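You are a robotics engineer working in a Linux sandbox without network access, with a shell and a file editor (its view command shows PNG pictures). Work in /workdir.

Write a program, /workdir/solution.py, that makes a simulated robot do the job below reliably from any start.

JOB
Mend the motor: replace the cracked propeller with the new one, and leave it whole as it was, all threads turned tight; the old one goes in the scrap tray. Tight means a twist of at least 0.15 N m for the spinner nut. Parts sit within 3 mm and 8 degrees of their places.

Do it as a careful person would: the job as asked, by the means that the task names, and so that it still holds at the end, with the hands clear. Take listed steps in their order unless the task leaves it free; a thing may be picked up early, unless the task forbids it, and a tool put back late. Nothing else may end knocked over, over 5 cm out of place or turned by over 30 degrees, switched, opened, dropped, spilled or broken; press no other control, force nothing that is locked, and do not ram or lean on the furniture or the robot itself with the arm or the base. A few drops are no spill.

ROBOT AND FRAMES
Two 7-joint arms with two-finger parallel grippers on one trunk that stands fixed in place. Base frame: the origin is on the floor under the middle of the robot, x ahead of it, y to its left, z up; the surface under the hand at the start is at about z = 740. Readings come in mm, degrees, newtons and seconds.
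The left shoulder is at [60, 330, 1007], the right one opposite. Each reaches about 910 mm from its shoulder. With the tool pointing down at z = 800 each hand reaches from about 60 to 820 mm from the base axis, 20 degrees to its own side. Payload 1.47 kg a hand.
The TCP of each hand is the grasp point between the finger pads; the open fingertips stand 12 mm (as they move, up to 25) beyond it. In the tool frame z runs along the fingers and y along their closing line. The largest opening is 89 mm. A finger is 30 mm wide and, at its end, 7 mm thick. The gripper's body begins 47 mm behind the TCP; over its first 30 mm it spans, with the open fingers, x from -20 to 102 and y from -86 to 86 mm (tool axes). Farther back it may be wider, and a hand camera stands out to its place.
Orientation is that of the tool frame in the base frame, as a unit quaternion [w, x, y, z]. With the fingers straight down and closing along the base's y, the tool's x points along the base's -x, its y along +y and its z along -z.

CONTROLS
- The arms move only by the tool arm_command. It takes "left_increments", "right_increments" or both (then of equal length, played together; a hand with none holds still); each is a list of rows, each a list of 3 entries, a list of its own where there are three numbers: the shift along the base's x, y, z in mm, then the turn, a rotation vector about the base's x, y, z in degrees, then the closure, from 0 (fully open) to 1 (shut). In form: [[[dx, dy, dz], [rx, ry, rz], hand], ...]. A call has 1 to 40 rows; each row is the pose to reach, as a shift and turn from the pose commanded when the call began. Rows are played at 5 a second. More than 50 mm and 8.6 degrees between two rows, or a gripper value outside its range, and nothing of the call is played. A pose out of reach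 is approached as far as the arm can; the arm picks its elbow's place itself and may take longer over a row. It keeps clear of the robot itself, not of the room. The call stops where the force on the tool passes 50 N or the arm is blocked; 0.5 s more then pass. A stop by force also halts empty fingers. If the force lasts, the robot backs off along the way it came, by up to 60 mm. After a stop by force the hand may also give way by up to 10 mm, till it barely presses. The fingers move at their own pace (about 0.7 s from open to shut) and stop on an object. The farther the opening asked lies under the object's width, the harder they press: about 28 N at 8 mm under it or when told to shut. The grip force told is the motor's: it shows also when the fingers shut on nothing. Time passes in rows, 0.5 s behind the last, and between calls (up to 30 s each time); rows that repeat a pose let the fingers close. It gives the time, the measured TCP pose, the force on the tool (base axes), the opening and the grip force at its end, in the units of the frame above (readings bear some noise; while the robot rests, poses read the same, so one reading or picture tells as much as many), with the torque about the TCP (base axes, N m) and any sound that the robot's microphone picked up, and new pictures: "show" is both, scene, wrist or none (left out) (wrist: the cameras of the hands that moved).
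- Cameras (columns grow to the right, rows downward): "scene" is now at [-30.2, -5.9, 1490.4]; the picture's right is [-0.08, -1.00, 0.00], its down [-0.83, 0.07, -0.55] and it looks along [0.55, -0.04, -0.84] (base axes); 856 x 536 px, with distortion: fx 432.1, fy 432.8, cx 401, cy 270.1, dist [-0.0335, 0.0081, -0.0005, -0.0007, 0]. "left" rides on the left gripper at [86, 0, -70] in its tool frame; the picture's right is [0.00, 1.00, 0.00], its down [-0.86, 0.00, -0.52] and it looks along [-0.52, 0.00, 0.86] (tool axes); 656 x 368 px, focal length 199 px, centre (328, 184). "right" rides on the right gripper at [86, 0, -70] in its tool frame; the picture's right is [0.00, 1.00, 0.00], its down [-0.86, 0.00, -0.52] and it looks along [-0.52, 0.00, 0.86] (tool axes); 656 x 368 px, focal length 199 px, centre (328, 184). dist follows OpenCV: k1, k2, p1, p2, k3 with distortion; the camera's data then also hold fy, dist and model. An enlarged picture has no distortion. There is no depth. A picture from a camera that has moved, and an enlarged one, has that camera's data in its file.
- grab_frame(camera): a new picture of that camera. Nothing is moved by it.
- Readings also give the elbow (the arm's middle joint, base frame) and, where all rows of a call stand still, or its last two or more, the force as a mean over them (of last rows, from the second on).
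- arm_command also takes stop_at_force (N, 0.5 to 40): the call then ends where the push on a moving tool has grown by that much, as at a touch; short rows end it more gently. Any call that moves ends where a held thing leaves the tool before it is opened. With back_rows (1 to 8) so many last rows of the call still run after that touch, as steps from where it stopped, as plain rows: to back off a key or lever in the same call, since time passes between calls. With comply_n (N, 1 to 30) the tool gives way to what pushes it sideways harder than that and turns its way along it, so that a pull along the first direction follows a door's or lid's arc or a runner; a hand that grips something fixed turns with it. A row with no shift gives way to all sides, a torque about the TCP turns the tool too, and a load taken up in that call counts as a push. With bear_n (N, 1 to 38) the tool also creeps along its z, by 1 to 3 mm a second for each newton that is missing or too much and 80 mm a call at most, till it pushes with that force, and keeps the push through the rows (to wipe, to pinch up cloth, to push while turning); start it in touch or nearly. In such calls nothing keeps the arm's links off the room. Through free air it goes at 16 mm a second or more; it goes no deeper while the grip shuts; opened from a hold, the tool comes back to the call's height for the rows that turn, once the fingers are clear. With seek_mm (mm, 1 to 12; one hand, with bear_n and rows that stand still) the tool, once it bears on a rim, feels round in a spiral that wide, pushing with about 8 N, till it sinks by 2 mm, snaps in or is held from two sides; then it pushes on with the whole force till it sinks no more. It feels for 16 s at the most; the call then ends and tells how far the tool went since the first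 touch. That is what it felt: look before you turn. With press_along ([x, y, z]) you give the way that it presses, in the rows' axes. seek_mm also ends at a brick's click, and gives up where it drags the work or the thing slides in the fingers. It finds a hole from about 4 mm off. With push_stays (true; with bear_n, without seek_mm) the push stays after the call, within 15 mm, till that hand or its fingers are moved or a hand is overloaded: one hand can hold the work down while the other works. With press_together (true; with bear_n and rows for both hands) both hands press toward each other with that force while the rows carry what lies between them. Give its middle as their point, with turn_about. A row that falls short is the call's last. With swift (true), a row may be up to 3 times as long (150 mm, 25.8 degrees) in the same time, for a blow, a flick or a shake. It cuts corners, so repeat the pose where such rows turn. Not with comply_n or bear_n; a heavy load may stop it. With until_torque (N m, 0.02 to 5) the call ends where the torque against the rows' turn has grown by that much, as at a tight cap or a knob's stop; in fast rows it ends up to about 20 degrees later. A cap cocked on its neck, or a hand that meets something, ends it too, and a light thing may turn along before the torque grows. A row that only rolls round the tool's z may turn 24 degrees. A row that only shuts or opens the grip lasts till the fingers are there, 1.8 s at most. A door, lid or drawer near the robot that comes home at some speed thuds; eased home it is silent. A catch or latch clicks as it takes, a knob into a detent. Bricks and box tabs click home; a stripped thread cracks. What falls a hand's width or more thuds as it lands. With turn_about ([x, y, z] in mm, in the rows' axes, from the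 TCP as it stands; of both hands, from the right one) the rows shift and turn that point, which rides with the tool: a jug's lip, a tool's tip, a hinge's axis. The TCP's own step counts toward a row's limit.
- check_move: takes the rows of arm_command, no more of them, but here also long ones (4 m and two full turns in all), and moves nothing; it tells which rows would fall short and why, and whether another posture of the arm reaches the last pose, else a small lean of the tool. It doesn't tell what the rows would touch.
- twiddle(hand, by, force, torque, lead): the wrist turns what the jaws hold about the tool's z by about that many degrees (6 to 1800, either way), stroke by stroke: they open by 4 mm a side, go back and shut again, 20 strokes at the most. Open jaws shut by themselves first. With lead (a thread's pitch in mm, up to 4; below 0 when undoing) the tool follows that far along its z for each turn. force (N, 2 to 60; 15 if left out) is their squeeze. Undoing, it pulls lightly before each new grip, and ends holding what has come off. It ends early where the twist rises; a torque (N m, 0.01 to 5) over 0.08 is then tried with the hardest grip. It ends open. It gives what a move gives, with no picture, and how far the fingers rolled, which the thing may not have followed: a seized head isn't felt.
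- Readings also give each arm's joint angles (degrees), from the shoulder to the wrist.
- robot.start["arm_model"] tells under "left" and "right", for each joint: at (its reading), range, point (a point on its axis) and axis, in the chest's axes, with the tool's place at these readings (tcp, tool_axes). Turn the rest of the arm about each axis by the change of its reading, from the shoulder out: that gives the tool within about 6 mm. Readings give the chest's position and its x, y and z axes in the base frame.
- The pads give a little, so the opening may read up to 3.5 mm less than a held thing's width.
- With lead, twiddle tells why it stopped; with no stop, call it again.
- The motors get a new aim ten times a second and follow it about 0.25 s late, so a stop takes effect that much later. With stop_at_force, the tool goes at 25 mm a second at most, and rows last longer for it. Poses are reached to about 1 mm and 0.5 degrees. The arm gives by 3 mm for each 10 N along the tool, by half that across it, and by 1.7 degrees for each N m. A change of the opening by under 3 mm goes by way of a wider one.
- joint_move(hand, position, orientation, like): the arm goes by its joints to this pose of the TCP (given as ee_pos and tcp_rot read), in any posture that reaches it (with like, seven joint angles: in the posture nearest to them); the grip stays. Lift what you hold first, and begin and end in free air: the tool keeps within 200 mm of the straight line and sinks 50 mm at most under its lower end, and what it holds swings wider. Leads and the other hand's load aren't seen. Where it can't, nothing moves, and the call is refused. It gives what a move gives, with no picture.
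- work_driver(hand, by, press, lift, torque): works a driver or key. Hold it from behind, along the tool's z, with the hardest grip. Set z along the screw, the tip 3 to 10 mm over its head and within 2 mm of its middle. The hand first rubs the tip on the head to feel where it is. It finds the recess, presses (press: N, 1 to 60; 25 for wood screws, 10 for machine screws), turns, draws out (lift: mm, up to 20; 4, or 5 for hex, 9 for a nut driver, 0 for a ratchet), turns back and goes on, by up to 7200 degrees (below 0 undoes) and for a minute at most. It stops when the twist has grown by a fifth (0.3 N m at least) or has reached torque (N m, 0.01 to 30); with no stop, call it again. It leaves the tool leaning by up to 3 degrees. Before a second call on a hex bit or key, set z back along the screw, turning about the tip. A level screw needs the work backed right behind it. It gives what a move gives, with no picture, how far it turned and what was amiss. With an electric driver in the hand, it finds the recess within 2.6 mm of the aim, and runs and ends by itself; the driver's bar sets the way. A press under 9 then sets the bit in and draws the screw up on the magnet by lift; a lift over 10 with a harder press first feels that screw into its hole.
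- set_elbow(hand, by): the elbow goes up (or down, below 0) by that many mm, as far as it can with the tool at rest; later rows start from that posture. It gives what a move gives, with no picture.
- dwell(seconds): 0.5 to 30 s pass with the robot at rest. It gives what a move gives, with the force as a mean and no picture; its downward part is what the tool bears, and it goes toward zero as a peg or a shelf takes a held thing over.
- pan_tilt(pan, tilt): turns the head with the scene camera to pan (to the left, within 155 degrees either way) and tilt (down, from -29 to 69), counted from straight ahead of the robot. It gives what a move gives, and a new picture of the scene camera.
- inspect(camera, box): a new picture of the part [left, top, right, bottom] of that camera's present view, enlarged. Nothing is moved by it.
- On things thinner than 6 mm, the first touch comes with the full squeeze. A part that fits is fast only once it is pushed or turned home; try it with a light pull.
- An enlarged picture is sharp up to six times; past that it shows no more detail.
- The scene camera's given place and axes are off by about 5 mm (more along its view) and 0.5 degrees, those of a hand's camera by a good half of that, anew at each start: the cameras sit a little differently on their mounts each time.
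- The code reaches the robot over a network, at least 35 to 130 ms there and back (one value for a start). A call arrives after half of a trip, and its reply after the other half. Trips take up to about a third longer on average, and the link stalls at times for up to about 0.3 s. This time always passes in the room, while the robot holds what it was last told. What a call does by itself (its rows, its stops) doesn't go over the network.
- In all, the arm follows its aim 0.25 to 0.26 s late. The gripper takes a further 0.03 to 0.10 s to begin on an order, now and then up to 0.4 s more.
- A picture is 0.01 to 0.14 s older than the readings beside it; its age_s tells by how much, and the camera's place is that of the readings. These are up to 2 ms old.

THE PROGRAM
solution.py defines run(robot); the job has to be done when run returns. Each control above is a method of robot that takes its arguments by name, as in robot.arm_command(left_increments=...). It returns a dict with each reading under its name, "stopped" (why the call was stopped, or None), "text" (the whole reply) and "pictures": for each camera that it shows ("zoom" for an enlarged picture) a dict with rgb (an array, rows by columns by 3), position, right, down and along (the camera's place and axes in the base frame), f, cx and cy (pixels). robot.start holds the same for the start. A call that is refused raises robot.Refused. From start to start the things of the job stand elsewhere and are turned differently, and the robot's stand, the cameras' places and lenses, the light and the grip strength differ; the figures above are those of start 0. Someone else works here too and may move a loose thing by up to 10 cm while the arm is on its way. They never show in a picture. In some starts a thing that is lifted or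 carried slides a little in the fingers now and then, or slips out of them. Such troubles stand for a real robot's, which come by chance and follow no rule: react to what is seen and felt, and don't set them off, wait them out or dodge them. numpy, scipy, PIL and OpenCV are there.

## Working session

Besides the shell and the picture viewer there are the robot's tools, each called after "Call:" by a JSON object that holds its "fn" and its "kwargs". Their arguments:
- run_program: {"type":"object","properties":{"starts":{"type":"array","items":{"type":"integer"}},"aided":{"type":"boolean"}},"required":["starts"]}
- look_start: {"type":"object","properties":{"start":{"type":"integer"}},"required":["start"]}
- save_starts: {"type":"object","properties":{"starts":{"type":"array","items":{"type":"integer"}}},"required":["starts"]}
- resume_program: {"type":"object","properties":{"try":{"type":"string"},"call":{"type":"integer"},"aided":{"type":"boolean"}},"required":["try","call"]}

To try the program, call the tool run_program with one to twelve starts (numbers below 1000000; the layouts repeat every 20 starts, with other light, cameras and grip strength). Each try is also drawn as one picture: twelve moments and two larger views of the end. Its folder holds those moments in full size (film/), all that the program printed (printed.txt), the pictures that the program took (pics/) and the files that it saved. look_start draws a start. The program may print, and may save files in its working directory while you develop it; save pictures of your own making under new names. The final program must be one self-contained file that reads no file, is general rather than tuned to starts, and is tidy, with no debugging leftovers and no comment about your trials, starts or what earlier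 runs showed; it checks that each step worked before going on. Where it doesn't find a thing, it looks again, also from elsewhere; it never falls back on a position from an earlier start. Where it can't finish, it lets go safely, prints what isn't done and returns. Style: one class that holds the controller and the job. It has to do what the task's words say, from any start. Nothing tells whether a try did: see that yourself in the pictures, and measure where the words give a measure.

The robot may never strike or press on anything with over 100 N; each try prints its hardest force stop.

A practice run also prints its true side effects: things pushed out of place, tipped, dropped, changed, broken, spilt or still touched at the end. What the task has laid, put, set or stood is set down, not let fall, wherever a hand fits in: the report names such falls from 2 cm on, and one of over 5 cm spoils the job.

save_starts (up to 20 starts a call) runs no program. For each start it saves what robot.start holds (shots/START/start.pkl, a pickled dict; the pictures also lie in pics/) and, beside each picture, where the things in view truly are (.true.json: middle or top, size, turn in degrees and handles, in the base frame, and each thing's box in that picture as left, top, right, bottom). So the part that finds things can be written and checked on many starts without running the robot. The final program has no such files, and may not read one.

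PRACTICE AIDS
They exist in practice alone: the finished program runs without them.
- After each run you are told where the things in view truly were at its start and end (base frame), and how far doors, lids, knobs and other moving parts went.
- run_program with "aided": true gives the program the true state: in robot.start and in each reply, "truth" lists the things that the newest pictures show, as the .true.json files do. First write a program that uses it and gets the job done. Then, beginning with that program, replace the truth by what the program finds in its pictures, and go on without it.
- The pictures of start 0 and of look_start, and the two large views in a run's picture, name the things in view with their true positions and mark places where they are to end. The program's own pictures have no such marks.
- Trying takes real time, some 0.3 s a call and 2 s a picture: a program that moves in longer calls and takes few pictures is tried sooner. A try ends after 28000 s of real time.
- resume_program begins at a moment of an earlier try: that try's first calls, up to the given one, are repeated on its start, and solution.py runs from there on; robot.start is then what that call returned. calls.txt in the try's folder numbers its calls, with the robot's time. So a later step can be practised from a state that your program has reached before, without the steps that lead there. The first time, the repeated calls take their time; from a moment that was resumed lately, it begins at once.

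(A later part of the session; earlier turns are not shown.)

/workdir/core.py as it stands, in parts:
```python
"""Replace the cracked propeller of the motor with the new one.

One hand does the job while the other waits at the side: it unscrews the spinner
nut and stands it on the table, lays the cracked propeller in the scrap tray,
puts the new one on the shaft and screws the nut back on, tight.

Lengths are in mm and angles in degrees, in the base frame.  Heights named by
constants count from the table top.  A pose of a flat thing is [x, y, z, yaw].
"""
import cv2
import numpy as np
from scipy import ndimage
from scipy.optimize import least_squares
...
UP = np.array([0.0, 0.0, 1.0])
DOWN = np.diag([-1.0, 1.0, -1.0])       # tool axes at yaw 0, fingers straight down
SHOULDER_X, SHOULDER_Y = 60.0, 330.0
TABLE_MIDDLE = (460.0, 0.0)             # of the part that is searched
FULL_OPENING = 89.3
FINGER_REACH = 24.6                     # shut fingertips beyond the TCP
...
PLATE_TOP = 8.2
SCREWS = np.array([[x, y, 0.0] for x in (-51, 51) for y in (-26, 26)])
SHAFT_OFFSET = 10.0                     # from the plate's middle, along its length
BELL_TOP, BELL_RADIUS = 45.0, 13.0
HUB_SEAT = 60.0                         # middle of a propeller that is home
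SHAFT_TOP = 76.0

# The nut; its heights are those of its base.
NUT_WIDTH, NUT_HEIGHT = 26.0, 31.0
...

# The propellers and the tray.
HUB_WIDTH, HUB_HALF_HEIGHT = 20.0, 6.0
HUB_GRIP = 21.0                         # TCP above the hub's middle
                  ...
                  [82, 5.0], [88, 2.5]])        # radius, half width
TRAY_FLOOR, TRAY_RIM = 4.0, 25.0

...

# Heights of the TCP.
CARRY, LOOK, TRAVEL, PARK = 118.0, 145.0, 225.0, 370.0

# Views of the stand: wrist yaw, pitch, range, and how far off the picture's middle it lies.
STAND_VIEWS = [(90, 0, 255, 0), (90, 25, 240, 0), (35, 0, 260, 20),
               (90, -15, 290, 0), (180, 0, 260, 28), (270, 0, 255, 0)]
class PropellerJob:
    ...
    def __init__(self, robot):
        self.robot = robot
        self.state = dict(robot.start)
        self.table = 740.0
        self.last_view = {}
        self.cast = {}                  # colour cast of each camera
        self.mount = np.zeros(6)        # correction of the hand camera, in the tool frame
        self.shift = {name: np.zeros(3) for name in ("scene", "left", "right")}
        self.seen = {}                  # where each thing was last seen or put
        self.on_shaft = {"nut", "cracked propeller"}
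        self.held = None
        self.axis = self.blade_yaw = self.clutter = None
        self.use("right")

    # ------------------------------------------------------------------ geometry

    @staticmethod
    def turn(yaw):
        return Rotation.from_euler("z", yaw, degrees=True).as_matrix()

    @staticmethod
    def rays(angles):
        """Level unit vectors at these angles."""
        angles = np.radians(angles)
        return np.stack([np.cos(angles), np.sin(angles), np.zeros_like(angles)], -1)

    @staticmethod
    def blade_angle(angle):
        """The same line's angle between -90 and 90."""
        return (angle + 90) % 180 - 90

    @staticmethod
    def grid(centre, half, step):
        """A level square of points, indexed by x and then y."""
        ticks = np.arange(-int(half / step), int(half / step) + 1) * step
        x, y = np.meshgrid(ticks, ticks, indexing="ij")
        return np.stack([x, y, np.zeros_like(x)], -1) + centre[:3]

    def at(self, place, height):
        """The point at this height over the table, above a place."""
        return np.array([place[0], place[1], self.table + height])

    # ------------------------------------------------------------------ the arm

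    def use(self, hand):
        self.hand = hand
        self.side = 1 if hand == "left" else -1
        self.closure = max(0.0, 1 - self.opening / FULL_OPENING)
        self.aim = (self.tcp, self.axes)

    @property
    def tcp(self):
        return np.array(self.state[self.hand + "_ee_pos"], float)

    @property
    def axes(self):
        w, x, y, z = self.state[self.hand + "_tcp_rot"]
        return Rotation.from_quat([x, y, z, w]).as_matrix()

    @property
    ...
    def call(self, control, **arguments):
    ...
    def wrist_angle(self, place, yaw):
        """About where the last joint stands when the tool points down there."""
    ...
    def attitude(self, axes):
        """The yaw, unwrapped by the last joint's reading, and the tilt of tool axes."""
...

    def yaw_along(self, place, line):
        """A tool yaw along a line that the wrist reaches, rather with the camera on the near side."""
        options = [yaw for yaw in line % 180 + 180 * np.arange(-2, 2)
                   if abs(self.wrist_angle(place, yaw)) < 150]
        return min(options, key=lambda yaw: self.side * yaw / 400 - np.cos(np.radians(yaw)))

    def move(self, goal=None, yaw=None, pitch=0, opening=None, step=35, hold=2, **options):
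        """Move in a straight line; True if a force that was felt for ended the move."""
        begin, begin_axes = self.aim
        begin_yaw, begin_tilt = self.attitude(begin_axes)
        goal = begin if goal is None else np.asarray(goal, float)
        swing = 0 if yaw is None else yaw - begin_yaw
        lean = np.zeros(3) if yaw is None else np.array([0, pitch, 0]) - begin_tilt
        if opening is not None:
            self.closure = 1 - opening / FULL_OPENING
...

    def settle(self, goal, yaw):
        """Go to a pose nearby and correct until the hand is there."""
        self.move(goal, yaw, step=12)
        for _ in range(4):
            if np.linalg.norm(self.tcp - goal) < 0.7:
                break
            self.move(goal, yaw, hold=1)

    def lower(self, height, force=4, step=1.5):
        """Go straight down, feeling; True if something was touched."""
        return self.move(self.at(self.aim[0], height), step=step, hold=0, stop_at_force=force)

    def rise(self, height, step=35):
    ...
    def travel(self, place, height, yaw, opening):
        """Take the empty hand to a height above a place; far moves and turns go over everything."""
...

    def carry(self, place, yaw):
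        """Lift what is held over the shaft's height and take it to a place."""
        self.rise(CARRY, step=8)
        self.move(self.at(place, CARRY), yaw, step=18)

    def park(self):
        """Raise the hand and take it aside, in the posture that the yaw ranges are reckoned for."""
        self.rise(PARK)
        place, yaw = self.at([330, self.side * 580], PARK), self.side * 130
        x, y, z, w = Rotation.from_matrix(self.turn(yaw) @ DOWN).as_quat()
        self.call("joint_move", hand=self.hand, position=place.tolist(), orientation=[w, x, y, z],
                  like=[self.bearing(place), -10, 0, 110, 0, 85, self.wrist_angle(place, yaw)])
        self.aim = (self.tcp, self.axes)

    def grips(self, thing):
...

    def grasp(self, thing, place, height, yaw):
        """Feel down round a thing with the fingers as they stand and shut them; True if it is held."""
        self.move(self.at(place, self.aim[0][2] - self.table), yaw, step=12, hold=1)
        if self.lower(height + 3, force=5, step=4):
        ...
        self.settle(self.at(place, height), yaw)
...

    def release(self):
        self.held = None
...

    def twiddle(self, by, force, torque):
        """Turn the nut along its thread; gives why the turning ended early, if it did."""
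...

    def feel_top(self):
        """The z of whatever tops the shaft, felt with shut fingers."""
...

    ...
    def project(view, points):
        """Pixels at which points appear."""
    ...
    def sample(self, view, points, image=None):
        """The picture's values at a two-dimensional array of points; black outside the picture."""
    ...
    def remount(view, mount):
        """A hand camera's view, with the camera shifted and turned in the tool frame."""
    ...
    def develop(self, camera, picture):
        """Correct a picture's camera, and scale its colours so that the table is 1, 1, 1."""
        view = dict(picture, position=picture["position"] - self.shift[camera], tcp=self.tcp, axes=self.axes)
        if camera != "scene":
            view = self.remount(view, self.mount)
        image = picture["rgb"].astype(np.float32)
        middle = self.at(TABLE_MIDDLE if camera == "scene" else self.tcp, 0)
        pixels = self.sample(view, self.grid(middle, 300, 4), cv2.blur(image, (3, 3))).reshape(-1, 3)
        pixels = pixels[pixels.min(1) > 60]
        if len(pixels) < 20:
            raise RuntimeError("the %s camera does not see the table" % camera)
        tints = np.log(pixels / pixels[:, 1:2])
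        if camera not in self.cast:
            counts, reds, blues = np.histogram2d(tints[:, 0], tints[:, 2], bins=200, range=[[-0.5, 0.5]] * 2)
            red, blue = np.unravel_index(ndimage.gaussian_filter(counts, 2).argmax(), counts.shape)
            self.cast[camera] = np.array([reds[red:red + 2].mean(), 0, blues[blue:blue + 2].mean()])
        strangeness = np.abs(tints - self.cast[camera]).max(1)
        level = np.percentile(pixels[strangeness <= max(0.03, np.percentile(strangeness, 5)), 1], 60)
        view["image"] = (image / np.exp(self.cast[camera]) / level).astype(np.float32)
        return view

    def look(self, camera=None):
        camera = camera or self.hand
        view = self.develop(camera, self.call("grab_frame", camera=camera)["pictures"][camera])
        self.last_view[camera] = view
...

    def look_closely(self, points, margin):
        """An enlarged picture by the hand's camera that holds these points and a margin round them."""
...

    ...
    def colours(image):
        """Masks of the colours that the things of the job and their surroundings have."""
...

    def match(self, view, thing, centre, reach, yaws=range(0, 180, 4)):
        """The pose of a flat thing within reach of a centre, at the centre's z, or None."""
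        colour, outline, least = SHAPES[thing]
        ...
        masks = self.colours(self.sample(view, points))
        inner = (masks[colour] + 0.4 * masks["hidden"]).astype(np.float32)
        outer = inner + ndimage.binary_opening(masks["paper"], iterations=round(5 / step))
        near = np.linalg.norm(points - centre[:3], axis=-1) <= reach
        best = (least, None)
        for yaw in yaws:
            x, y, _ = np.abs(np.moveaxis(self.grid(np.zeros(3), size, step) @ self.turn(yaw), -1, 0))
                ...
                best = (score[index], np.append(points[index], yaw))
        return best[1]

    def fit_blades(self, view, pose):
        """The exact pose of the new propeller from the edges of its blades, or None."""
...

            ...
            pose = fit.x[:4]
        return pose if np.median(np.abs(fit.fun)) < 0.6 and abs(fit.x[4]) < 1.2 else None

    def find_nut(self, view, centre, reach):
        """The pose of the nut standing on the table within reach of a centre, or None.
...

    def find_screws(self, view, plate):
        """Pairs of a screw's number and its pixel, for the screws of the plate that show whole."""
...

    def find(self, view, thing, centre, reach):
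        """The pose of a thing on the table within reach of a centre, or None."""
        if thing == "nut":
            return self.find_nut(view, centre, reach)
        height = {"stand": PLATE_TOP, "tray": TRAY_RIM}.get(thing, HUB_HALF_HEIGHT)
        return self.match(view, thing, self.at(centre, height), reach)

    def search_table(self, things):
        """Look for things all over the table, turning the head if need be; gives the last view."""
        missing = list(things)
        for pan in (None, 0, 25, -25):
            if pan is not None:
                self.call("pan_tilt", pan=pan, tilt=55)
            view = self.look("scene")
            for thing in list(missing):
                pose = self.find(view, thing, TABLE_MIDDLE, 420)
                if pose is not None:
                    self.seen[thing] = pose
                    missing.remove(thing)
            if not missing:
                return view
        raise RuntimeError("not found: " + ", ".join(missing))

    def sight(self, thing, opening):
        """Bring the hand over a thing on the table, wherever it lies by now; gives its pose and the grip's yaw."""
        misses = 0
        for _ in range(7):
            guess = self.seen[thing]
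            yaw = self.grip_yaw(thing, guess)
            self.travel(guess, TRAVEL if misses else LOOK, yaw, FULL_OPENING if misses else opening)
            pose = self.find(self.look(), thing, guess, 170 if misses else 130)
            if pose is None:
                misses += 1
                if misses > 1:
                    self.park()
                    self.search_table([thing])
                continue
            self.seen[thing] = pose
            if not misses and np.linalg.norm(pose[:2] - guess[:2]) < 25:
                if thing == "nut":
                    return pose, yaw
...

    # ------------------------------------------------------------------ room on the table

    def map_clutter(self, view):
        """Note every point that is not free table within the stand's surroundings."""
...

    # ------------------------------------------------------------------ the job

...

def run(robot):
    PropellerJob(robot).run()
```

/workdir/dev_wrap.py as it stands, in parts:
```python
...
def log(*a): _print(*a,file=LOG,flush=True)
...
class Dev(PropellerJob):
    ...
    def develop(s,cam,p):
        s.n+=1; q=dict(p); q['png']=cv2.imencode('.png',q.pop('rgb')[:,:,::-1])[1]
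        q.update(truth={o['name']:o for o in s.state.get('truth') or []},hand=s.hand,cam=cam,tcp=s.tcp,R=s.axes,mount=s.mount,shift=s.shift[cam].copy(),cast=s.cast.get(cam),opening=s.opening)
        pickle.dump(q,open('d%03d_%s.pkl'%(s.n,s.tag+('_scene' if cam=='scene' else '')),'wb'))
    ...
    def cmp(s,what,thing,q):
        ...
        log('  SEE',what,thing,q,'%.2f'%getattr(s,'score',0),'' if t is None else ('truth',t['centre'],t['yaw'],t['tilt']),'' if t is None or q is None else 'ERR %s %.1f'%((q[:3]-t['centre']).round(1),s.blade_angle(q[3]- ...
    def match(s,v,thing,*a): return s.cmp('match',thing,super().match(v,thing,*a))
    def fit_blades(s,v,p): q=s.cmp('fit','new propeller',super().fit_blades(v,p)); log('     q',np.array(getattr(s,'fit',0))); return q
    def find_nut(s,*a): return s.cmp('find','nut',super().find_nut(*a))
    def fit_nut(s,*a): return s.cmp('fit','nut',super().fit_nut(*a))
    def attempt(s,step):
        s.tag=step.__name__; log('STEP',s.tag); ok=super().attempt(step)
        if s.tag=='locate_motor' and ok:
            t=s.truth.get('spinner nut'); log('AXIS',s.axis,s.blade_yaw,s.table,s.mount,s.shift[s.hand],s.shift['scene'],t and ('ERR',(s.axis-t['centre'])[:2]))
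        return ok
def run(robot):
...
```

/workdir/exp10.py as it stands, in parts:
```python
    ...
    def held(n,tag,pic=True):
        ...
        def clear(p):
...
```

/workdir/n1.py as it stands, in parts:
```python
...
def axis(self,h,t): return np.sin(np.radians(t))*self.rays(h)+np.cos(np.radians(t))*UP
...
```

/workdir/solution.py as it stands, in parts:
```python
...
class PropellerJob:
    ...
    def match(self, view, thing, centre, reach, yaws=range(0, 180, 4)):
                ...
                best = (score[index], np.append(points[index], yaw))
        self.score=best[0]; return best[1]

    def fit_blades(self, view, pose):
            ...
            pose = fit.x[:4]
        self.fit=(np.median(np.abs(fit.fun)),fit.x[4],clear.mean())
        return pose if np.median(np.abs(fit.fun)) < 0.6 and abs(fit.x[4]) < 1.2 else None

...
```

```bash
cd /workdir && python3 - <<'E'
s=open('core.py').read()
def rep(a,b):
    global s
    assert s.count(a)==1,(s.count(a),a); s=s.replace(a,b)
def cut(a,b,new):
    global s
    i=s.index(a); k=s.index(b,i); s=s[:i]+new+s[k:]

cut('"""Replace the cracked','import cv2','''"""Replace the cracked propeller of the motor with the new one.

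One hand works at a time, the other waits at the side.  It unscrews the spinner
nut and stands it on the table, lays the cracked propeller in the scrap tray,
puts the new one on the shaft and screws the nut back on, tight.  Each step first
looks or feels how things stand, so it can be taken again after a setback.

Lengths are in mm and angles in degrees, in the base frame.  Heights named by
constants count from the table top.  The pose of a flat thing is [x, y, z, yaw];
that of the nut is [x, y, z, heading of its tip, tilt].
"""
''')
rep('''TABLE_MIDDLE = (460.0, 0.0)             # of the part that is searched
''','''EASY_REACH = 625.0                      # level distance from the shoulder
TABLE_MIDDLE = (460.0, 0.0)             # of the part that is searched
''')
cut('# The nut; its','# The propellers and','''# The nut: a knurled band under a dome.  Its heights are those of its base.
NUT_WIDTH, NUT_HEIGHT, NUT_BAND = 26.0, 31.0, 11.5
NUT_PROFILE = np.array([[0, 12.8], [11.5, 12.8], [12, 12.3], [16, 11.7], [20, 10.3], [24, 8.0],
                        [27.5, 5.2], [30, 2.4]])        # height, radius
NUT_SEAT, THREAD_START = 66.0, 72.0
NUT_GRIP = 27.5                         # TCP above the nut's base
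LYING_TILT, LYING_HEIGHT = 104.0, 12.2  # its axis and its middle when it lies on its side
PITCH = 1.0
TIGHT, JUST_TIGHT = 0.22, 0.17          # N m, with a margin over the 0.15 asked for

''')
rep('CARRY, LOOK, TRAVEL, PARK = 118.0,','CARRY, LOOK, TRAVEL, PARK = 116.0,')
cut('        self.last_view = {}','        self.use("right")','''        self.last_view = {}             # of each camera
        self.cast = {}                  # colour cast of each camera
        self.mount = np.zeros(6)        # correction of the hand camera, in the tool frame
        self.shift = {name: np.zeros(3) for name in ("scene", "left", "right")}
        self.seen = {}                  # where each thing was last seen, put or lost
        self.held = None
        self.background = None          # the table before anything was touched
        self.clutter = None             # points that are not free table
        self.axis = self.blade_yaw = None       # of the motor, and of a propeller that is home
        self.calibrated = None          # the hand that has located the motor
''')
rep('''    def at(self, place, height):''','''    @staticmethod
    def reach(place, side):
        """Level distance from the shoulder on one side."""
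        return np.hypot(place[..., 0] - SHOULDER_X, place[..., 1] - side * SHOULDER_Y)

    def tool_axes(self, yaw, pitch):
        """A pitch above zero leans the hand away from its camera's side."""
        return self.turn(yaw) @ Rotation.from_euler("y", pitch, degrees=True).as_matrix() @ DOWN

    def nut_axis(self, heading, tilt):
        return np.sin(np.radians(tilt)) * self.rays(heading) + np.cos(np.radians(tilt)) * UP

    def at(self, place, height):''')
rep('''    @property
    def tcp(self):''','''    def choose_hand(self, *places):
        """Change hands if the motor or one of these places is too far, and have the motor located."""
        own, other = (self.reach(np.array([place[:2] for place in (self.axis, *places)]), side).max()
                      for side in (self.side, -self.side))
        if own > max(EASY_REACH, other) + 25:
            self.park()
            self.use("left" if self.hand == "right" else "right")
        if self.calibrated != self.hand:
            self.locate_motor()

    @property
    def tcp(self):''')
cut('    def yaw_along(','    def move(','''    def yaw_along(self, place, line, near=0):
        """The tool yaw along a line that the wrist reaches and that is nearest to another.

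        At yaw 0 the camera is on the robot's side, away from the leaflets.
        """
        options = [yaw for yaw in line % 180 + 180 * np.arange(-2, 2) if abs(self.wrist_angle(place, yaw)) < 150]
        return min(options, key=lambda yaw: self.side * yaw / 400 - np.cos(np.radians(yaw - near)))

''')
cut('    def settle(','    def lower(','''    def settle(self, goal, yaw, pitch=0):
        """Go to a pose nearby and correct until the hand is there."""
        self.move(goal, yaw, pitch, step=12)
        for _ in range(4):
            if np.linalg.norm(self.tcp - goal) < 0.7:
                break
            self.move(goal, yaw, pitch, hold=1)

''')
cut('    def carry(','    def park(','''    def carry(self, place, yaw, pitch=0):
        """Lift what is held over the shaft's height and take it to a place."""
        self.rise(CARRY, step=8)
        self.move(self.at(place, CARRY), yaw, pitch, step=18)

''')
rep('Rotation.from_matrix(self.turn(yaw) @ DOWN).as_quat()','Rotation.from_matrix(self.tool_axes(yaw, 0)).as_quat()')
cut('    def grasp(','    def release(','''    def grasp(self, thing, goal, yaw, pitch=0):
        """Feel down round a thing with the fingers as they stand and shut them; True if it is held."""
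        self.move(np.append(goal[:2], self.aim[0][2]), yaw, pitch, step=12, hold=1)
        if self.lower(goal[2] - self.table + 3, force=5, step=4):
            if self.tcp[2] > goal[2] + 10:
                self.rise(LOOK)
                return False
            goal = np.append(goal[:2], self.tcp[2] + 3)         # it lies on something, or beside it
        self.settle(goal, yaw, pitch)
        before = self.opening
        self.move(opening=0, hold=4)
        if self.grips(thing):
            self.held = thing
            return True
        self.move(opening=before, hold=4)
        return False

''')
rep('''        self.held = None
        self.move(opening=self.opening + 14, hold=4)
''','''        self.seen[self.held], self.held = np.append(self.tcp, self.yaw), None
        self.move(opening=self.opening + 14, hold=4)
        self.rise(LOOK)
''')
cut('    def feel_top(','    # ---------','''    def feel_nut(self):
        """The height of the nut's base if it is on the shaft, else None; shut fingers touch its tip."""
        self.travel(self.axis, LOOK, self.yaw_along(self.axis, self.blade_yaw), opening=0)
        self.settle(self.at(self.axis, LOOK - 6), self.yaw)
        touched = self.lower(NUT_SEAT + NUT_HEIGHT + FINGER_REACH - 8, force=3, step=1)
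        height = self.tcp[2] - FINGER_REACH - NUT_HEIGHT - self.table
        self.rise(LOOK)
        return height if touched else None

''')
rep('''        view = dict(picture, position=picture["position"] - self.shift[camera], tcp=self.tcp, axes=self.axes)''',
'''        view = dict(picture, position=picture["position"] - self.shift[camera],
                    camera=camera, tcp=self.tcp, axes=self.axes)''')
cut('    def look_closely(','    @staticmethod\n    def colours','''    def look_closely(self, points, margin, camera=None):
        """An enlarged picture that holds these points and a margin round them."""
        camera = camera or self.hand
        view = self.last_view.get(camera) or self.look(camera)
        if camera != "scene":
            turned = self.axes @ view["axes"].T
            view = dict(view, position=self.tcp + turned @ (view["position"] - view["tcp"]),
                        **{name: turned @ view[name] for name in ("right", "down", "along")})
        rim = np.atleast_2d(points)[:, None] + margin * self.rays(np.arange(0, 360, 45))
        pixels = self.project(view, rim).reshape(-1, 2)
        size = np.array(view["rgb"].shape[1::-1])
        box = np.append(np.clip(pixels.min(0), 0, size - 40), np.clip(pixels.max(0), 40, size))
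        reply = self.call("inspect", camera=camera, box=[int(edge) for edge in box])
        return self.develop(camera, reply["pictures"]["zoom"])

''')
rep('''    def match(self, view, thing, centre, reach, yaws=range(0, 180, 4)):
        """The pose of a flat thing within reach of a centre, at the centre's z, or None."""''',
'''    def match(self, view, thing, centre, reach, yaws=range(0, 180, 4), newcomer=False):
        """The pose of a flat thing within reach of a centre, at the centre's z, or None.

        For a newcomer, what had its colour from the first does not count.
        """''')
rep('''        inner = (masks[colour] + 0.4 * masks["hidden"]).astype(np.float32)
''','''        inner = (masks[colour] + 0.4 * masks["hidden"]).astype(np.float32)
        if newcomer:
            before = self.colours(self.sample(self.background, points))
            inner *= 1 - 0.5 * ndimage.binary_dilation(before[colour] | before["hidden"], iterations=2)
''')
cut('    def find_nut(','    def find_screws(','''    def grey_detail(self, view, points):
        """How much fine shading in plain grey a picture shows on a grid of 2 mm."""
        blur = ndimage.gaussian_filter
        image = self.sample(view, points)
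        high, low = image.max(-1), image.min(-1)
        plain = np.float32((high > 0.38) & (high - low < 0.25 * high))
        light = np.log(image.mean(-1) + 0.05)
        ground = blur(light * plain, 5) / (blur(plain, 5) + 1e-3)
        detail = np.minimum(np.abs(blur(light, 0.7) - ground), 0.2) * ndimage.minimum_filter(plain, 3)
        return blur(detail, 4) - 0.15 * blur(1 - plain, 3)

    def find_nut(self, view, centre, reach):
        """The pose of the nut within reach of a centre, or None.

        It is as grey as the table, so each spot of new shading is looked at closely.
        """
        points = self.grid(self.at(centre, 8), reach, 2)
        known = ndimage.maximum_filter(self.grey_detail(self.background, points), 9)
        news = self.grey_detail(view, points) - np.maximum(known, 0)
        peaks = (news == ndimage.maximum_filter(news, 15)) & (news > 0.01)
        merit = news[peaks] - 0.05 * np.linalg.norm(points[peaks] - self.at(centre, 8), axis=1) / reach
        for spot in points[peaks][np.argsort(-merit)[:8]]:
            pose = self.fit_nut(spot, view["camera"])
            if pose is not None:
                return pose
        return None

    @staticmethod
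    def nut_edges(along, toward):
        """Points about the nut's middle at which edges show from one side, and the edges' directions."""
        side = np.cross(along, toward)
        side /= np.linalg.norm(side)
        front = np.cross(side, along)
        half = np.radians(np.arange(-85, 86, 10))
        # Height, angle from the front, and direction: along the axis, outward, round.
        edges = [(z, angle, 1, 0, 0) for z in (2.5, 5.75, 9) for angle in np.radians(np.arange(-70, 71, 10))]
        edges += [(z, angle, 0, 0, 1) for z in (0, NUT_BAND) for angle in half]
        if along @ toward < 0:
            edges += [(0, angle + np.pi, 0, 0, 1) for angle in half]
        for z in np.arange(1, 30, 1.5):
            slope = np.diff(np.interp([z - 1, z + 1], *NUT_PROFILE.T))[0] / 2 * (z > NUT_BAND + 1)
            cosine = slope * (along @ toward) / (front @ toward)
            if abs(cosine) < 1:
                edges += [(z, way * np.arccos(cosine), 1, slope, 0) for way in (1, -1)]
        z, angle, axial, radial, circular = np.array(edges).T[..., None]
        outward = np.cos(angle) * front + np.sin(angle) * side
        return ((z - NUT_HEIGHT / 2) * along + np.interp(z, *NUT_PROFILE.T) * outward,
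                axial * along + radial * outward + circular * np.cross(along, outward))

    def fit_nut(self, spot, camera=None):
        """The exact pose of the nut, standing or lying near a spot, from its knurl and outline, or None."""
        view = self.look_closely(self.at(spot, 12), 45, camera)
        scale = view["f"] / ((self.at(spot, 12) - view["position"]) @ view["along"])
        light = np.log(view["image"].mean(-1) + 0.05)
        fine = ndimage.gaussian_filter(light, 0.25 * scale) - ndimage.gaussian_filter(light, 0.6 * scale)
        dy, dx = np.gradient(fine * scale)
        grain = np.dstack([dy * dy - dx * dx, -2 * dx * dy]) / (dx * dx + dy * dy + 0.02 ** 2)[..., None]

        def best_pose(near, reach, step, headings, tilt):
            field = cv2.GaussianBlur(np.float32(grain), (0, 0), (0.15 + 0.55 * step) * scale)
            middle = self.at(near, LYING_HEIGHT if tilt else NUT_HEIGHT / 2)
            places = self.grid(middle, reach, step).reshape(-1, 3)
            toward = (view["position"] - middle) / np.linalg.norm(view["position"] - middle)
            trials = []
            for heading in headings:
                points, directions = self.nut_edges(self.nut_axis(heading, tilt), toward)
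                run = self.project(view, middle + points + directions) - self.project(view, middle + points)
                expected = self.rays(2 * np.degrees(np.arctan2(run[:, 1], run[:, 0])))[:, :2]
                scores = (self.sample(view, places[:, None] + points, field) * expected).sum(-1).mean(-1)
                trials.append((scores.max(), np.append(places[scores.argmax()], [heading, tilt])))
            return max(trials, key=lambda trial: trial[0])

        _, upright = best_pose(spot, 20, 1, [0], 0)
        _, fallen = best_pose(spot, 20, 1, range(0, 360, 12), LYING_TILT)
        standing = best_pose(upright, 1.5, 0.25, [0], 0)
        lying = best_pose(fallen, 1.5, 0.25, fallen[3] + np.arange(-9, 10, 3), LYING_TILT)
        score, pose = lying if lying[0] > standing[0] + 0.05 else standing
        return pose if score > 0.25 else None

''')
cut('    def find(self','    # ------------------------------------------------------------------ room','''    def find(self, view, thing, centre, reach):
        """The pose of a thing on the table within reach of a centre, or None."""
        if thing == "nut":
            return self.find_nut(view, centre, reach)
        height = {"stand": PLATE_TOP, "tray": TRAY_RIM}.get(thing, HUB_HALF_HEIGHT)
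        return self.match(view, thing, self.at(centre, height), reach, newcomer=thing == "cracked propeller")

    def search_table(self, things):
        """Look for things all over the table, turning the head if need be."""
        missing = list(things)
        for pan in (None, 0, 25, -25):
            if pan is not None:
                self.call("pan_tilt", pan=pan, tilt=55)
            view = self.look("scene")
            for thing in list(missing):
                pose = self.find(view, thing, TABLE_MIDDLE, 420)
                if pose is not None:
                    self.seen[thing] = pose
                    missing.remove(thing)
            if not missing:
                return
        raise RuntimeError("not found: " + ", ".join(missing))

    def sight(self, thing, opening):
        """Bring the hand over a thing on the table, wherever it lies by now; gives its pose and the grip's yaw."""
        for _ in range(5):
            guess = self.seen[thing]
            self.choose_hand(guess)
            yaw = self.grip_yaw(thing, guess)
            self.travel(guess, LOOK, yaw, opening)
            pose = self.find(self.look(), thing, guess, 130)
            if pose is None:
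                self.travel(guess, TRAVEL, yaw, FULL_OPENING)
                pose = self.find(self.look(), thing, guess, 170)
            elif np.linalg.norm(pose[:2] - guess[:2]) < 25:
                swing = 0 if thing == "nut" else self.blade_angle(pose[3] - yaw)
                if abs(swing) < 10:
                    self.seen[thing] = pose
                    return pose, yaw + swing
            if pose is None:
                self.park()
                self.search_table([thing])
            else:
                self.seen[thing] = pose
        raise RuntimeError("the %s is not found" % thing)

''')
cut('    def map_clutter(','    # ------------------------------------------------------------------ the job','''    def map_clutter(self):
        """Note every point round the motor that is not free table."""
        middle = self.at(self.axis, 0)
        points = self.grid(middle, 400, 2)
        bare = self.colours(self.sample(self.background, points))["table"]
        labels, _ = ndimage.label(ndimage.binary_opening(ndimage.median_filter(bare, 3), iterations=2))
        around = labels[np.linalg.norm(points - middle, axis=-1) < 160]
        self.clutter = points[labels != np.bincount(around[around > 0], minlength=1).argmax()][::3, :2]

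    def clearance(self, points):
        """How far points lie from the clutter and from the propellers' blades."""
        blades = [np.append(self.axis, self.blade_yaw), self.seen["new propeller"]]
        taken = [pose[:2] + np.outer(np.arange(-88, 89, 8), self.rays(pose[3])[:2])
                 for pose in blades[:1 if self.held == "new propeller" else 2]]
        return cKDTree(np.vstack([self.clutter, *taken])).query(points[..., :2])[0]

    def clears_motor(self, place, yaw):
        """How far the gripper's body keeps from the shaft, up to 20 mm, in a grip at the table."""
        x, y, _ = (self.axis - place[:3]) @ self.tool_axes(yaw, 0)
        return min(max(x - 110, -25 - x, abs(y) - 75), 20)

    def grip_yaw(self, thing, pose):
        """A yaw for gripping a thing on the table that leaves the hand room."""
        if thing != "nut":
            yaws = [self.yaw_along(pose, pose[3], near) for near in (0, 180)]
            return max(yaws, key=lambda yaw: min(self.clears_motor(pose, yaw), 0))
        fingers = np.array([[x, y, 0] for x in (-15, 0, 15) for y in (-45, -28, 28, 45)])
        yaws = [self.yaw_along(pose, line, near) for line in range(0, 180, 15) for near in (0, 180)]
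        return max(yaws, key=lambda yaw: min(self.clearance(fingers @ self.turn(yaw).T + pose[:3]).min(), 20)
                   + self.clears_motor(pose, yaw) / 2 - abs(self.side * yaw - 90) / 50)

    def free_spot(self, length):
        """A place near the motor with room round a line of this length, lying as the blades do."""
        spots = self.grid(self.axis, 260, 10).reshape(-1, 3)
        line = np.outer(np.linspace(-0.5, 0.5, 9) * length, self.rays(self.blade_yaw))
        room = self.clearance(spots[:, None] + line).min(1)
        merit = (np.minimum(room, 65) - 0.08 * np.linalg.norm(spots - self.axis, axis=1)
                 - 0.3 * np.maximum(spots[:, 0] - self.axis[0], 0)
                 - np.maximum(np.abs(self.reach(spots, self.side) - 460) - 160, 0))
        return spots[merit.argmax()]

    # ------------------------------------------------------------------ handling

    def set_aside(self, length=None, pitch=0):
        """Set what is held down on a free spot of the table."""
        nut = self.held == "nut"
        for _ in range(4):
            spot = self.free_spot(length or (0 if nut else 160))
            self.carry(spot, self.yaw_along(spot, self.blade_yaw, 0 if pitch else self.yaw), pitch)
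            self.move(self.at(spot, TABLE_GRIP + 20), step=15, hold=1)
            self.lower(TABLE_GRIP - 12, force=3 if nut else 7)
            if self.tcp[2] < self.table + TABLE_GRIP + 7:
                self.release()
                return
            self.clutter = np.vstack([self.clutter, spot[:2]])
        raise RuntimeError("there is no free spot for the %s" % self.held)

    def stand_nut_up(self, pose):
        """Take the lying nut slantwise from its tip's side, swing the hand over and let go of it upright.

        Where there is no room for that, it is first laid on a free spot.
        """
        band = pose[:3] - (NUT_HEIGHT - NUT_BAND) / 2 * self.nut_axis(*pose[3:])
        yaw = self.yaw_along(pose, pose[3], pose[3] + 180)
        room = self.clearance(band + np.outer(np.arange(0, 101, 20), self.rays(pose[3]))).min()
        if np.cos(np.radians(yaw - pose[3])) < 0 and room > 30:
            goal = band + self.tool_axes(yaw, -20) @ [7, 0, -18]
            self.travel(goal, LOOK, yaw, NUT_WIDTH + 16)
            if self.grasp("nut", goal, yaw, pitch=-20):
                self.set_aside(length=200, pitch=70)
        else:
            yaw = self.grip_yaw("lying nut", pose)
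            self.travel(band, LOOK, yaw, NUT_WIDTH + 12)
            if self.grasp("nut", self.at(band, TABLE_GRIP + 2), yaw):
                self.set_aside(length=200)

    def pick_from_table(self, thing):
        """Pick a thing up from where it lies, with a last look from close by."""
        nut = thing == "nut"
        for _ in range(6):
            pose, yaw = self.sight(thing, NUT_WIDTH + 18 if nut else HUB_WIDTH + 11)
            if nut and pose[4]:
                self.stand_nut_up(pose)
                continue
            self.move(self.at(pose, LOOK - 15), yaw, hold=0)
            self.lower(TABLE_GRIP + 50, force=5, step=5)
            self.move(hold=2)
            pose = self.fit_nut(pose) if nut else self.find(self.look(), thing, pose, 15)
            if pose is None or nut and pose[4]:
                continue
            self.seen[thing] = pose
            if self.grasp(thing, self.at(pose, TABLE_GRIP), yaw if nut else yaw + self.blade_angle(pose[3] - yaw)):
                return
        raise RuntimeError("the %s could not be picked up" % thing)

    def surround_nut(self, height, yaw):
        """Bring the open fingers round the nut on the shaft."""
        self.travel(self.axis, LOOK, yaw, NUT_WIDTH + 16)
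        if self.lower(height + NUT_GRIP + 3, force=5, step=4):
            raise RuntimeError("something is in the fingers' way at the nut")
        self.settle(self.at(self.axis, height + NUT_GRIP), yaw)

    def unscrew_nut(self, height):
        """Turn the nut off its thread; ends holding it."""
        yaw = 30 if self.hand == "left" else -200
        self.seen["nut"] = np.append(self.axis, 0)
        self.surround_nut(height, yaw)
        for _ in range(5):
            stop = self.twiddle(-900, force=25, torque=0.5)
            if self.grips("nut"):
                self.held = "nut"
                return
            if "nothing" in stop:
                break
            self.settle(self.at(self.axis, min(self.tcp[2] - self.table, THREAD_START + NUT_GRIP)), yaw)
        raise RuntimeError("the nut did not come off in the fingers")

    def start_nut(self, yaw):
        """Fetch the nut and feel it on to the shaft's end; the fingers stay shut on it."""
        start = THREAD_START + self.tcp[2] - self.table
        self.carry(self.axis, yaw)
        for _ in range(3):
            self.settle(self.at(self.axis, start + 9), yaw)
            self.lower(start - 6, step=1)
            self.move(bear_n=8, seek_mm=4)
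            if self.tcp[2] < self.table + start + 3:
                self.seen["nut"], self.held = np.append(self.axis, 0), None
                return
            self.rise(start + 9, step=5)
        raise RuntimeError("the nut does not go on the shaft")

    def tighten_nut(self, yaw):
        """Turn the nut home; True once the wrist has felt it come tight."""
        for torque in (TIGHT, TIGHT, TIGHT, JUST_TIGHT):
            if "torque asked" in self.twiddle(1080, force=20, torque=torque):
                return True
            self.settle(self.at(self.axis, max(self.tcp[2] - self.table, NUT_SEAT + NUT_GRIP)), yaw)
        return False

    def thread_new_propeller(self):
        """Take the new propeller from the table and slide it down the shaft."""
        thing = "new propeller"
        self.pick_from_table(thing)
        yaw = self.yaw_along(self.axis, self.blade_yaw, self.yaw)
        home = HUB_SEAT + HUB_GRIP
        hover = SHAFT_TOP + HUB_HALF_HEIGHT + HUB_GRIP + 6
        self.carry(self.axis, yaw)
        self.move(self.at(self.axis, hover), yaw)
        for _ in range(3):
            for _ in range(4):
                hub = self.tcp - HUB_GRIP * UP
                view = self.look_closely(hub + np.outer([-88, 88], self.rays(self.yaw)), 25)
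                pose = self.match(view, thing, hub, 12, self.yaw + np.arange(-16, 17, 2))
                pose = None if pose is None else self.fit_blades(view, pose)
                if pose is None or abs(hub[2] - pose[2]) > 7:
                    raise RuntimeError("the new propeller sits askew in the fingers")
                miss, twist = self.axis[:2] - pose[:2], self.blade_angle(self.blade_yaw - pose[3])
                if np.linalg.norm(miss) < 0.6 and abs(twist) < 1.5:
                    break
                self.move(self.at(self.aim[0][:2] + miss, hover), self.yaw + twist)
            self.lower(home - 8)
            if self.tcp[2] > self.table + home + 1.2:
                self.move(bear_n=9, seek_mm=4)
            if self.tcp[2] < self.table + home + 8:
                self.release()
                return
            self.move(self.at(self.aim[0], hover), step=8)
        raise RuntimeError("the new propeller does not go on the shaft")

    def look_at_shaft(self, thing):
        """A view from above the shaft, and the pose of this propeller if it is on it."""
        self.travel(self.axis, LOOK, self.yaw_along(self.axis, self.blade_yaw), HUB_WIDTH + 14)
        view = self.look()
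        return view, self.match(view, thing, self.at(self.axis, HUB_SEAT), 8)

    def new_propeller_error(self):
        """How far the new propeller stands above its seat and is turned, or None if it is not on the shaft."""
        view, pose = self.look_at_shaft("new propeller")
        pose = None if pose is None else self.fit_blades(view, pose)
        if pose is None or np.linalg.norm(pose[:2] - self.axis[:2]) > 3:
            return None
        return pose[2] - self.table - HUB_SEAT, self.blade_angle(pose[3] - self.blade_yaw)

    # ------------------------------------------------------------------ the steps

    def survey(self):
        """Clear the view, find the things and take the hand that reaches them best."""
        for hand in ("left", "right"):
            self.use(hand)
            self.park()
        self.search_table(["stand", "tray", "new propeller"])
        self.background = self.last_view["scene"]
        places = np.array(list(self.seen.values()))
        self.use("left" if self.reach(places, 1).max() < self.reach(places, -1).max() else "right")

    def view_stand(self):
        """The stand's rough pose, and enlarged views of it from several sides."""
        self.travel(self.seen["stand"], TRAVEL, self.side * 90, FULL_OPENING)
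        first = self.look()
        plate = self.find(first, "stand", self.seen["stand"], 60)
        if plate is None:
            self.park()
            self.search_table(["stand"])
            raise RuntimeError("the hand's camera did not see the stand")
        lens, ahead = first["axes"].T @ (first["position"] - first["tcp"]), first["axes"].T @ first["along"]
        shoulder = np.array([SHOULDER_X, self.side * SHOULDER_Y])
        views = []
        for yaw, pitch, distance, aside in STAND_VIEWS:
            sight = Rotation.from_euler("y", aside, degrees=True).apply(ahead)
            place = plate[:3] - self.tool_axes(self.side * yaw, pitch) @ (distance * sight + lens)
            place[:2] = shoulder + (place[:2] - shoulder) * min(1, EASY_REACH / self.reach(place, self.side))
            place[2] = max(place[2], self.table + 135)
            self.move(place, self.side * yaw, pitch, hold=3)
            views.append(self.look_closely(SCREWS @ self.turn(plate[3]).T + plate[:3], 30))
        self.move(self.at(plate, TRAVEL), self.yaw, hold=0)
        return plate, views

    def locate_motor(self):
        """Find the shaft, and with it the hand camera's true place, from the plate's screws."""
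        self.mount, self.shift[self.hand], self.calibrated = np.zeros(6), np.zeros(3), None
        plate, views = self.view_stand()
        sightings = [(view, *screw) for view in views for screw in self.find_screws(view, plate)]
        if len(sightings) < 12:
            raise RuntimeError("too few of the stand's screws are seen")

        def misfit(trial):
            screws = SCREWS @ self.turn(trial[9]).T + trial[6:9]
            return np.concatenate([(self.project(self.remount(view, trial[:6]), screws[number]) - pixel)
                                   * 2500 / view["f"] for view, number, pixel in sightings]
                                  + [trial[:3] / 4, trial[3:6] / 0.4])

        fit = least_squares(misfit, np.append(np.zeros(6), plate), loss="soft_l1")
        if np.median(np.abs(fit.fun)) > 3:
            raise RuntimeError("the views of the stand do not agree")
        self.mount, plate = fit.x[:6], fit.x[6:]
        ends = [plate[:3] + way * SHAFT_OFFSET * self.rays(plate[3]) for way in (1, -1)]
        bell = BELL_RADIUS * self.rays(np.arange(0, 360, 5)[None]) + (BELL_TOP - PLATE_TOP) * UP
        shaft = max(ends, key=lambda end: sum(
            self.colours(self.sample(self.remount(view, self.mount), end + bell))["red"].sum() for view in views))
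        # The camera rides on the tool, so what its given places do not turn with the tool is an error of theirs.
        rows = [np.c_[view["axes"], np.eye(3)] for view in views] + [np.c_[np.zeros((3, 3)), np.eye(3) / 4]]
        gaps = [view["position"] - view["tcp"] for view in views] + [np.zeros(3)]
        self.shift[self.hand] = np.linalg.lstsq(np.vstack(rows), np.concatenate(gaps), rcond=None)[0][3:]
        self.axis, self.blade_yaw = shaft - self.shift[self.hand], plate[3]
        if self.clutter is None:
            self.table = self.axis[2] - PLATE_TOP
            error = (self.seen["stand"][:3] - plate[:3]) * [1, 1, 0]
            self.shift["scene"] += error
            self.background["position"] -= error
            for pose in self.seen.values():
                pose[:3] -= error
            self.map_clutter()
        self.calibrated = self.hand

    def remove_nut(self):
        self.choose_hand()
        height = self.feel_nut()
        if "nut" not in self.seen:
            if height is None or abs(height - NUT_SEAT) > 2.5:
                self.calibrated = self.clutter = None
                raise RuntimeError("the nut is not felt where it is seen")
            self.table, height = self.table + height - NUT_SEAT, NUT_SEAT
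        if height is None:
            self.pick_from_table("nut")
        else:
            self.unscrew_nut(height)
        self.set_aside()

    def scrap_old_propeller(self):
        thing = "cracked propeller"
        self.choose_hand(self.seen["tray"])
        _, pose = self.look_at_shaft(thing)
        if pose is not None:
            yaw = self.yaw_along(self.axis, pose[3], self.yaw)
            if not self.grasp(thing, self.at(self.axis, HUB_SEAT + HUB_GRIP), yaw):
                raise RuntimeError("the cracked propeller is not gripped")
        elif thing in self.seen:
            self.pick_from_table(thing)
        else:
            raise RuntimeError("the cracked propeller is not seen on the shaft")
        for _ in range(4):
            guess = self.seen["tray"]
            self.carry(guess, self.yaw_along(guess, guess[3]))
            tray = self.find(self.look(), "tray", guess, 130)
            if tray is None:
                self.set_aside()
                self.park()
                self.search_table(["tray"])
                raise RuntimeError("the tray was not where it had been")
            self.seen["tray"] = tray
            if np.linalg.norm(tray[:2] - guess[:2]) < 10 and abs(self.blade_angle(tray[3] - guess[3])) < 9:
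                break
        rest = TRAY_FLOOR + TABLE_GRIP
        self.move(self.at(self.aim[0], TRAY_RIM + rest + 5), step=18, hold=1)
        self.lower(rest - 12, force=7)
        if self.tcp[2] > self.table + rest + 10:
            raise RuntimeError("the cracked propeller does not reach the tray's floor")
        self.release()
        self.move(hold=2)
        view = self.look()
        tray = self.find(view, "tray", tray, 130)
        if tray is None or self.match(view, thing, self.at(tray, TRAY_FLOOR + HUB_HALF_HEIGHT), 28) is None:
            raise RuntimeError("the cracked propeller is not seen in the tray")

    def fit_new_propeller(self):
        self.choose_hand(self.seen["new propeller"])
        for _ in range(5):
            error = self.new_propeller_error()
            if error is None:
                self.thread_new_propeller()
                continue
            lift, twist = error
            if lift < 2 and abs(twist) < 3:
                return
            yaw = self.yaw_along(self.axis, self.blade_yaw + twist, self.yaw)
            if self.grasp("new propeller", self.at(self.axis, HUB_SEAT + max(lift, 0) + HUB_GRIP), yaw):
                self.move(self.aim[0], yaw - twist)
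                self.move(bear_n=6)
                self.release()
        raise RuntimeError("the new propeller does not sit straight")

    def refit_nut(self):
        self.choose_hand()
        height = self.feel_nut()
        if height is None:
            self.fit_new_propeller()
            self.pick_from_table("nut")
        yaw = 200 if self.hand == "left" else -40
        if height is None:
            self.start_nut(yaw)
        else:
            self.surround_nut(height, yaw)
        tight = self.tighten_nut(yaw)
        self.move(opening=NUT_WIDTH + 14)
        height, error = self.feel_nut(), self.new_propeller_error()
        if not tight or height is None or height > NUT_SEAT + 0.8:
            fault = "the nut did not come home tight"
        elif error is None or abs(error[1]) > 6:
            fault = "the new propeller has turned"
        else:
            return
        self.remove_nut()
        raise RuntimeError(fault)

''')
rep('''TRAY_FLOOR, TRAY_RIM = 4.0, 25.0''','''TRAY_FLOOR, TRAY_RIM = 4.0, 25.0''')
rep('''# Heights of the TCP.
''','''# Heights of the TCP.
TABLE_GRIP = 27.3                       # for the nut or a hub on the table
''')
rep('        for _ in range(4):\n            try:\n                step()','        for _ in range(5):\n            try:\n                step()')
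open('core.py','w').write(s)
E
cat > build.py <<'E'
import sys
src=open('core.py').read()
def rep(a,b):
    global src
    assert a in src,a; src=src.replace(a,b)
rep("        return best[1]","        self.score=best[0]; return best[1]")
rep("        return pose if score > 0.","        self.score=score; self.other=min(lying[0],standing[0])\n        return pose if score > 0.")
rep("        return pose if np.median","        self.fit=(np.median(np.abs(fit.fun)),fit.x[4],clear.mean())\n        return pose if np.median")
open('solution.py','w').write(src+open('dev_wrap.py').read()+''.join(open(f).read() for f in sys.argv[1:]))
E
python3 - <<'E'
s=open('/workdir/dev_wrap.py').read()
s=s.replace("def match(s,v,thing,*a): return s.cmp('match',thing,super().match(v,thing,*a))","def match(s,v,thing,*a,**k): return s.cmp('match',thing,super().match(v,thing,*a,**k))")
s=s.replace("    def find_nut(s,*a): return s.cmp('find','nut',super().find_nut(*a))\n","")
s=s.replace("def fit_nut(s,*a): return s.cmp('fit','nut',super().fit_nut(*a))","def fit_nut(s,*a): q=super().fit_nut(*a); return s.cmp('fit(%s other %.2f at %s)'%(a[1:],s.other,a[0][:2].round()),'nut',q)")
i=s.index("        if s.tag=='locate_motor'"); k=s.index("        return ok")
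s=s[:i]+s[k:]
s=s.replace("def run(robot):","""    def locate_motor(s):
        super().locate_motor(); log('AXIS',s.hand,s.axis,s.blade_yaw,s.table,s.mount,s.shift[s.hand],s.shift['scene'])
def run(robot):""")
open('/workdir/dev_wrap.py','w').write(s)
E
sed -n '/# -* the job/,$p' core.py; python3 build.py && python3 -c "import ast;ast.parse(open('solution.py').read())"
```

```text
    # ------------------------------------------------------------------ the job

    def clear_hand(self):
        """After a setback: set down what is held, open the fingers and rise."""
        try:
            if self.held:
                self.set_aside()
            self.move(opening=min(FULL_OPENING, max(self.opening + 10, 40)), hold=3)
            self.rise(LOOK)
        except (RuntimeError, self.robot.Refused) as trouble:
            print("While letting go:", trouble)

    def attempt(self, step):
        for _ in range(5):
            try:
                step()
                return True
            except (RuntimeError, self.robot.Refused) as trouble:
                print("Setback:", trouble)
                self.clear_hand()
        return False

    def run(self):
        steps = [("finding the things", self.survey),
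                 ("locating the motor", self.locate_motor),
                 ("taking the nut off", self.remove_nut),
                 ("scrapping the cracked propeller", self.scrap_old_propeller),
                 ("fitting the new propeller", self.fit_new_propeller),
                 ("screwing the nut on tight", self.refit_nut)]
        while steps and self.attempt(steps[0][1]):
            steps.pop(0)
        self.attempt(self.park)
        print("Not done: " + "; ".join(name for name, _ in steps) if steps else "The motor is mended.")


def run(robot):
    PropellerJob(robot).run()
```

```bash
cd /workdir && python3 - <<'E'
s=open('core.py').read()
def rep(a,b):
    global s
    assert s.count(a)==1,(s.count(a),a); s=s.replace(a,b)
i=s.index("        image = picture[\"rgb\"].astype(np.float32)"); k=s.index("    def look(self")
s=s[:i]+'''        image = picture["rgb"].astype(np.float32)
        middle = self.at(TABLE_MIDDLE if camera == "scene" else self.tcp, 0)
        pixels = self.sample(view, self.grid(middle, 300, 4), cv2.blur(image, (3, 3))).reshape(-1, 3)
        pixels = pixels[pixels.min(1) > 60]
        tints = np.log(pixels / pixels[:, 1:2])
        if camera not in self.white:
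            if len(pixels) < 200:
                raise RuntimeError("the %s camera does not see the table" % camera)
            counts, reds, blues = np.histogram2d(tints[:, 0], tints[:, 2], bins=200, range=[[-0.5, 0.5]] * 2)
            red, blue = np.unravel_index(ndimage.gaussian_filter(counts, 2).argmax(), counts.shape)
            self.white[camera] = 128 * np.exp([reds[red:red + 2].mean(), 0, blues[blue:blue + 2].mean()])
        white = self.white[camera]
        bare = np.abs(tints - np.log(white / white[1])).max(1) < 0.04
        if bare.sum() > 30:
            white *= np.percentile(pixels[bare, 1], 60) / white[1]
        view["image"] = np.float32(image / white)
        return view

'''+s[k:]
rep("        self.cast = {}                  # colour cast of each camera","        self.white = {}                 # the table's colour in each camera")
rep('''    def grip_yaw(self, thing, pose):
        """A yaw for gripping a thing on the table that leaves the hand room."""
        if thing != "nut":
            yaws = [self.yaw_along(pose, pose[3], near) for near in (0, 180)]
            return max(yaws, key=lambda yaw: min(self.clears_motor(pose, yaw), 0))
''','''    def yaw_for_long_thing(self, pose):
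        """The yaw for a grip across something on the table, from the end that leaves the hand room."""
        yaws = [self.yaw_along(pose, pose[3], near) for near in (0, 180)]
        return max(yaws, key=lambda yaw: min(self.clears_motor(pose, yaw), 0))

    def yaw_for_round_thing(self, pose):
        """The yaw for a grip on the standing nut that leaves the fingers and the hand room."""
''')
rep('yaw = self.grip_yaw(thing, guess)','yaw = self.yaw_for_round_thing(guess) if thing == "nut" else self.yaw_for_long_thing(guess)')
rep('yaw = self.grip_yaw("lying nut", pose)','yaw = self.yaw_for_long_thing(pose)')
open('core.py','w').write(s)
s=open('dev_wrap.py').read()
s=s.replace("cast=s.cast.get(cam)","white=None if cam not in s.white else s.white[cam].copy()")
open('dev_wrap.py','w').write(s)
E
cat > drops.py <<'E'

DROPS={'nut':3,'cracked propeller':1,'new propeller':1}
class Dropper(Dev):
    rng=None
    def call(s,control,**a):
        key=s.hand+'_increments'
        if s.rng is None: s.rng=np.random.default_rng(int(abs(s.state['left_ee_pos'][0]*1000+s.robot.start['pictures']['scene']['position'][0]*1000)))
        if control=='arm_command' and s.held and DROPS.get(s.held,0)>0 and len(a)==1 and np.linalg.norm(a[key][-1][0])>15 and s.rng.random()<0.4 and abs(s.attitude(s.axes)[1]).max()<10:
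            rows=a[key]; k=int(s.rng.integers(1,max(2,min(len(rows)-1,30))))
            if np.abs(rows[k-1][1][:2]).max()<10:
                DROPS[s.held]-=1; p=rows[k-1]
                a[key]=rows[:k]+[[p[0],p[1],0.5]]*4+[[p[0],p[1],1.0]]*5
                r=super().call(control,**a); r['stopped']='dropped'; log('DROP',s.held,s.tcp,'axis',s.axis[:2].round()); return r
        return super().call(control,**a)
def run(robot):
    j=Dropper(robot); j.run(); j.call('grab_frame',camera='scene')
    log('END',[(n,t['centre'],t['yaw'],t['tilt']) for n,t in j.truth.items() if n in('spinner nut','new propeller','cracked propeller','scrap tray')])
E
python3 build.py drops.py
```

```text
(no output)
```

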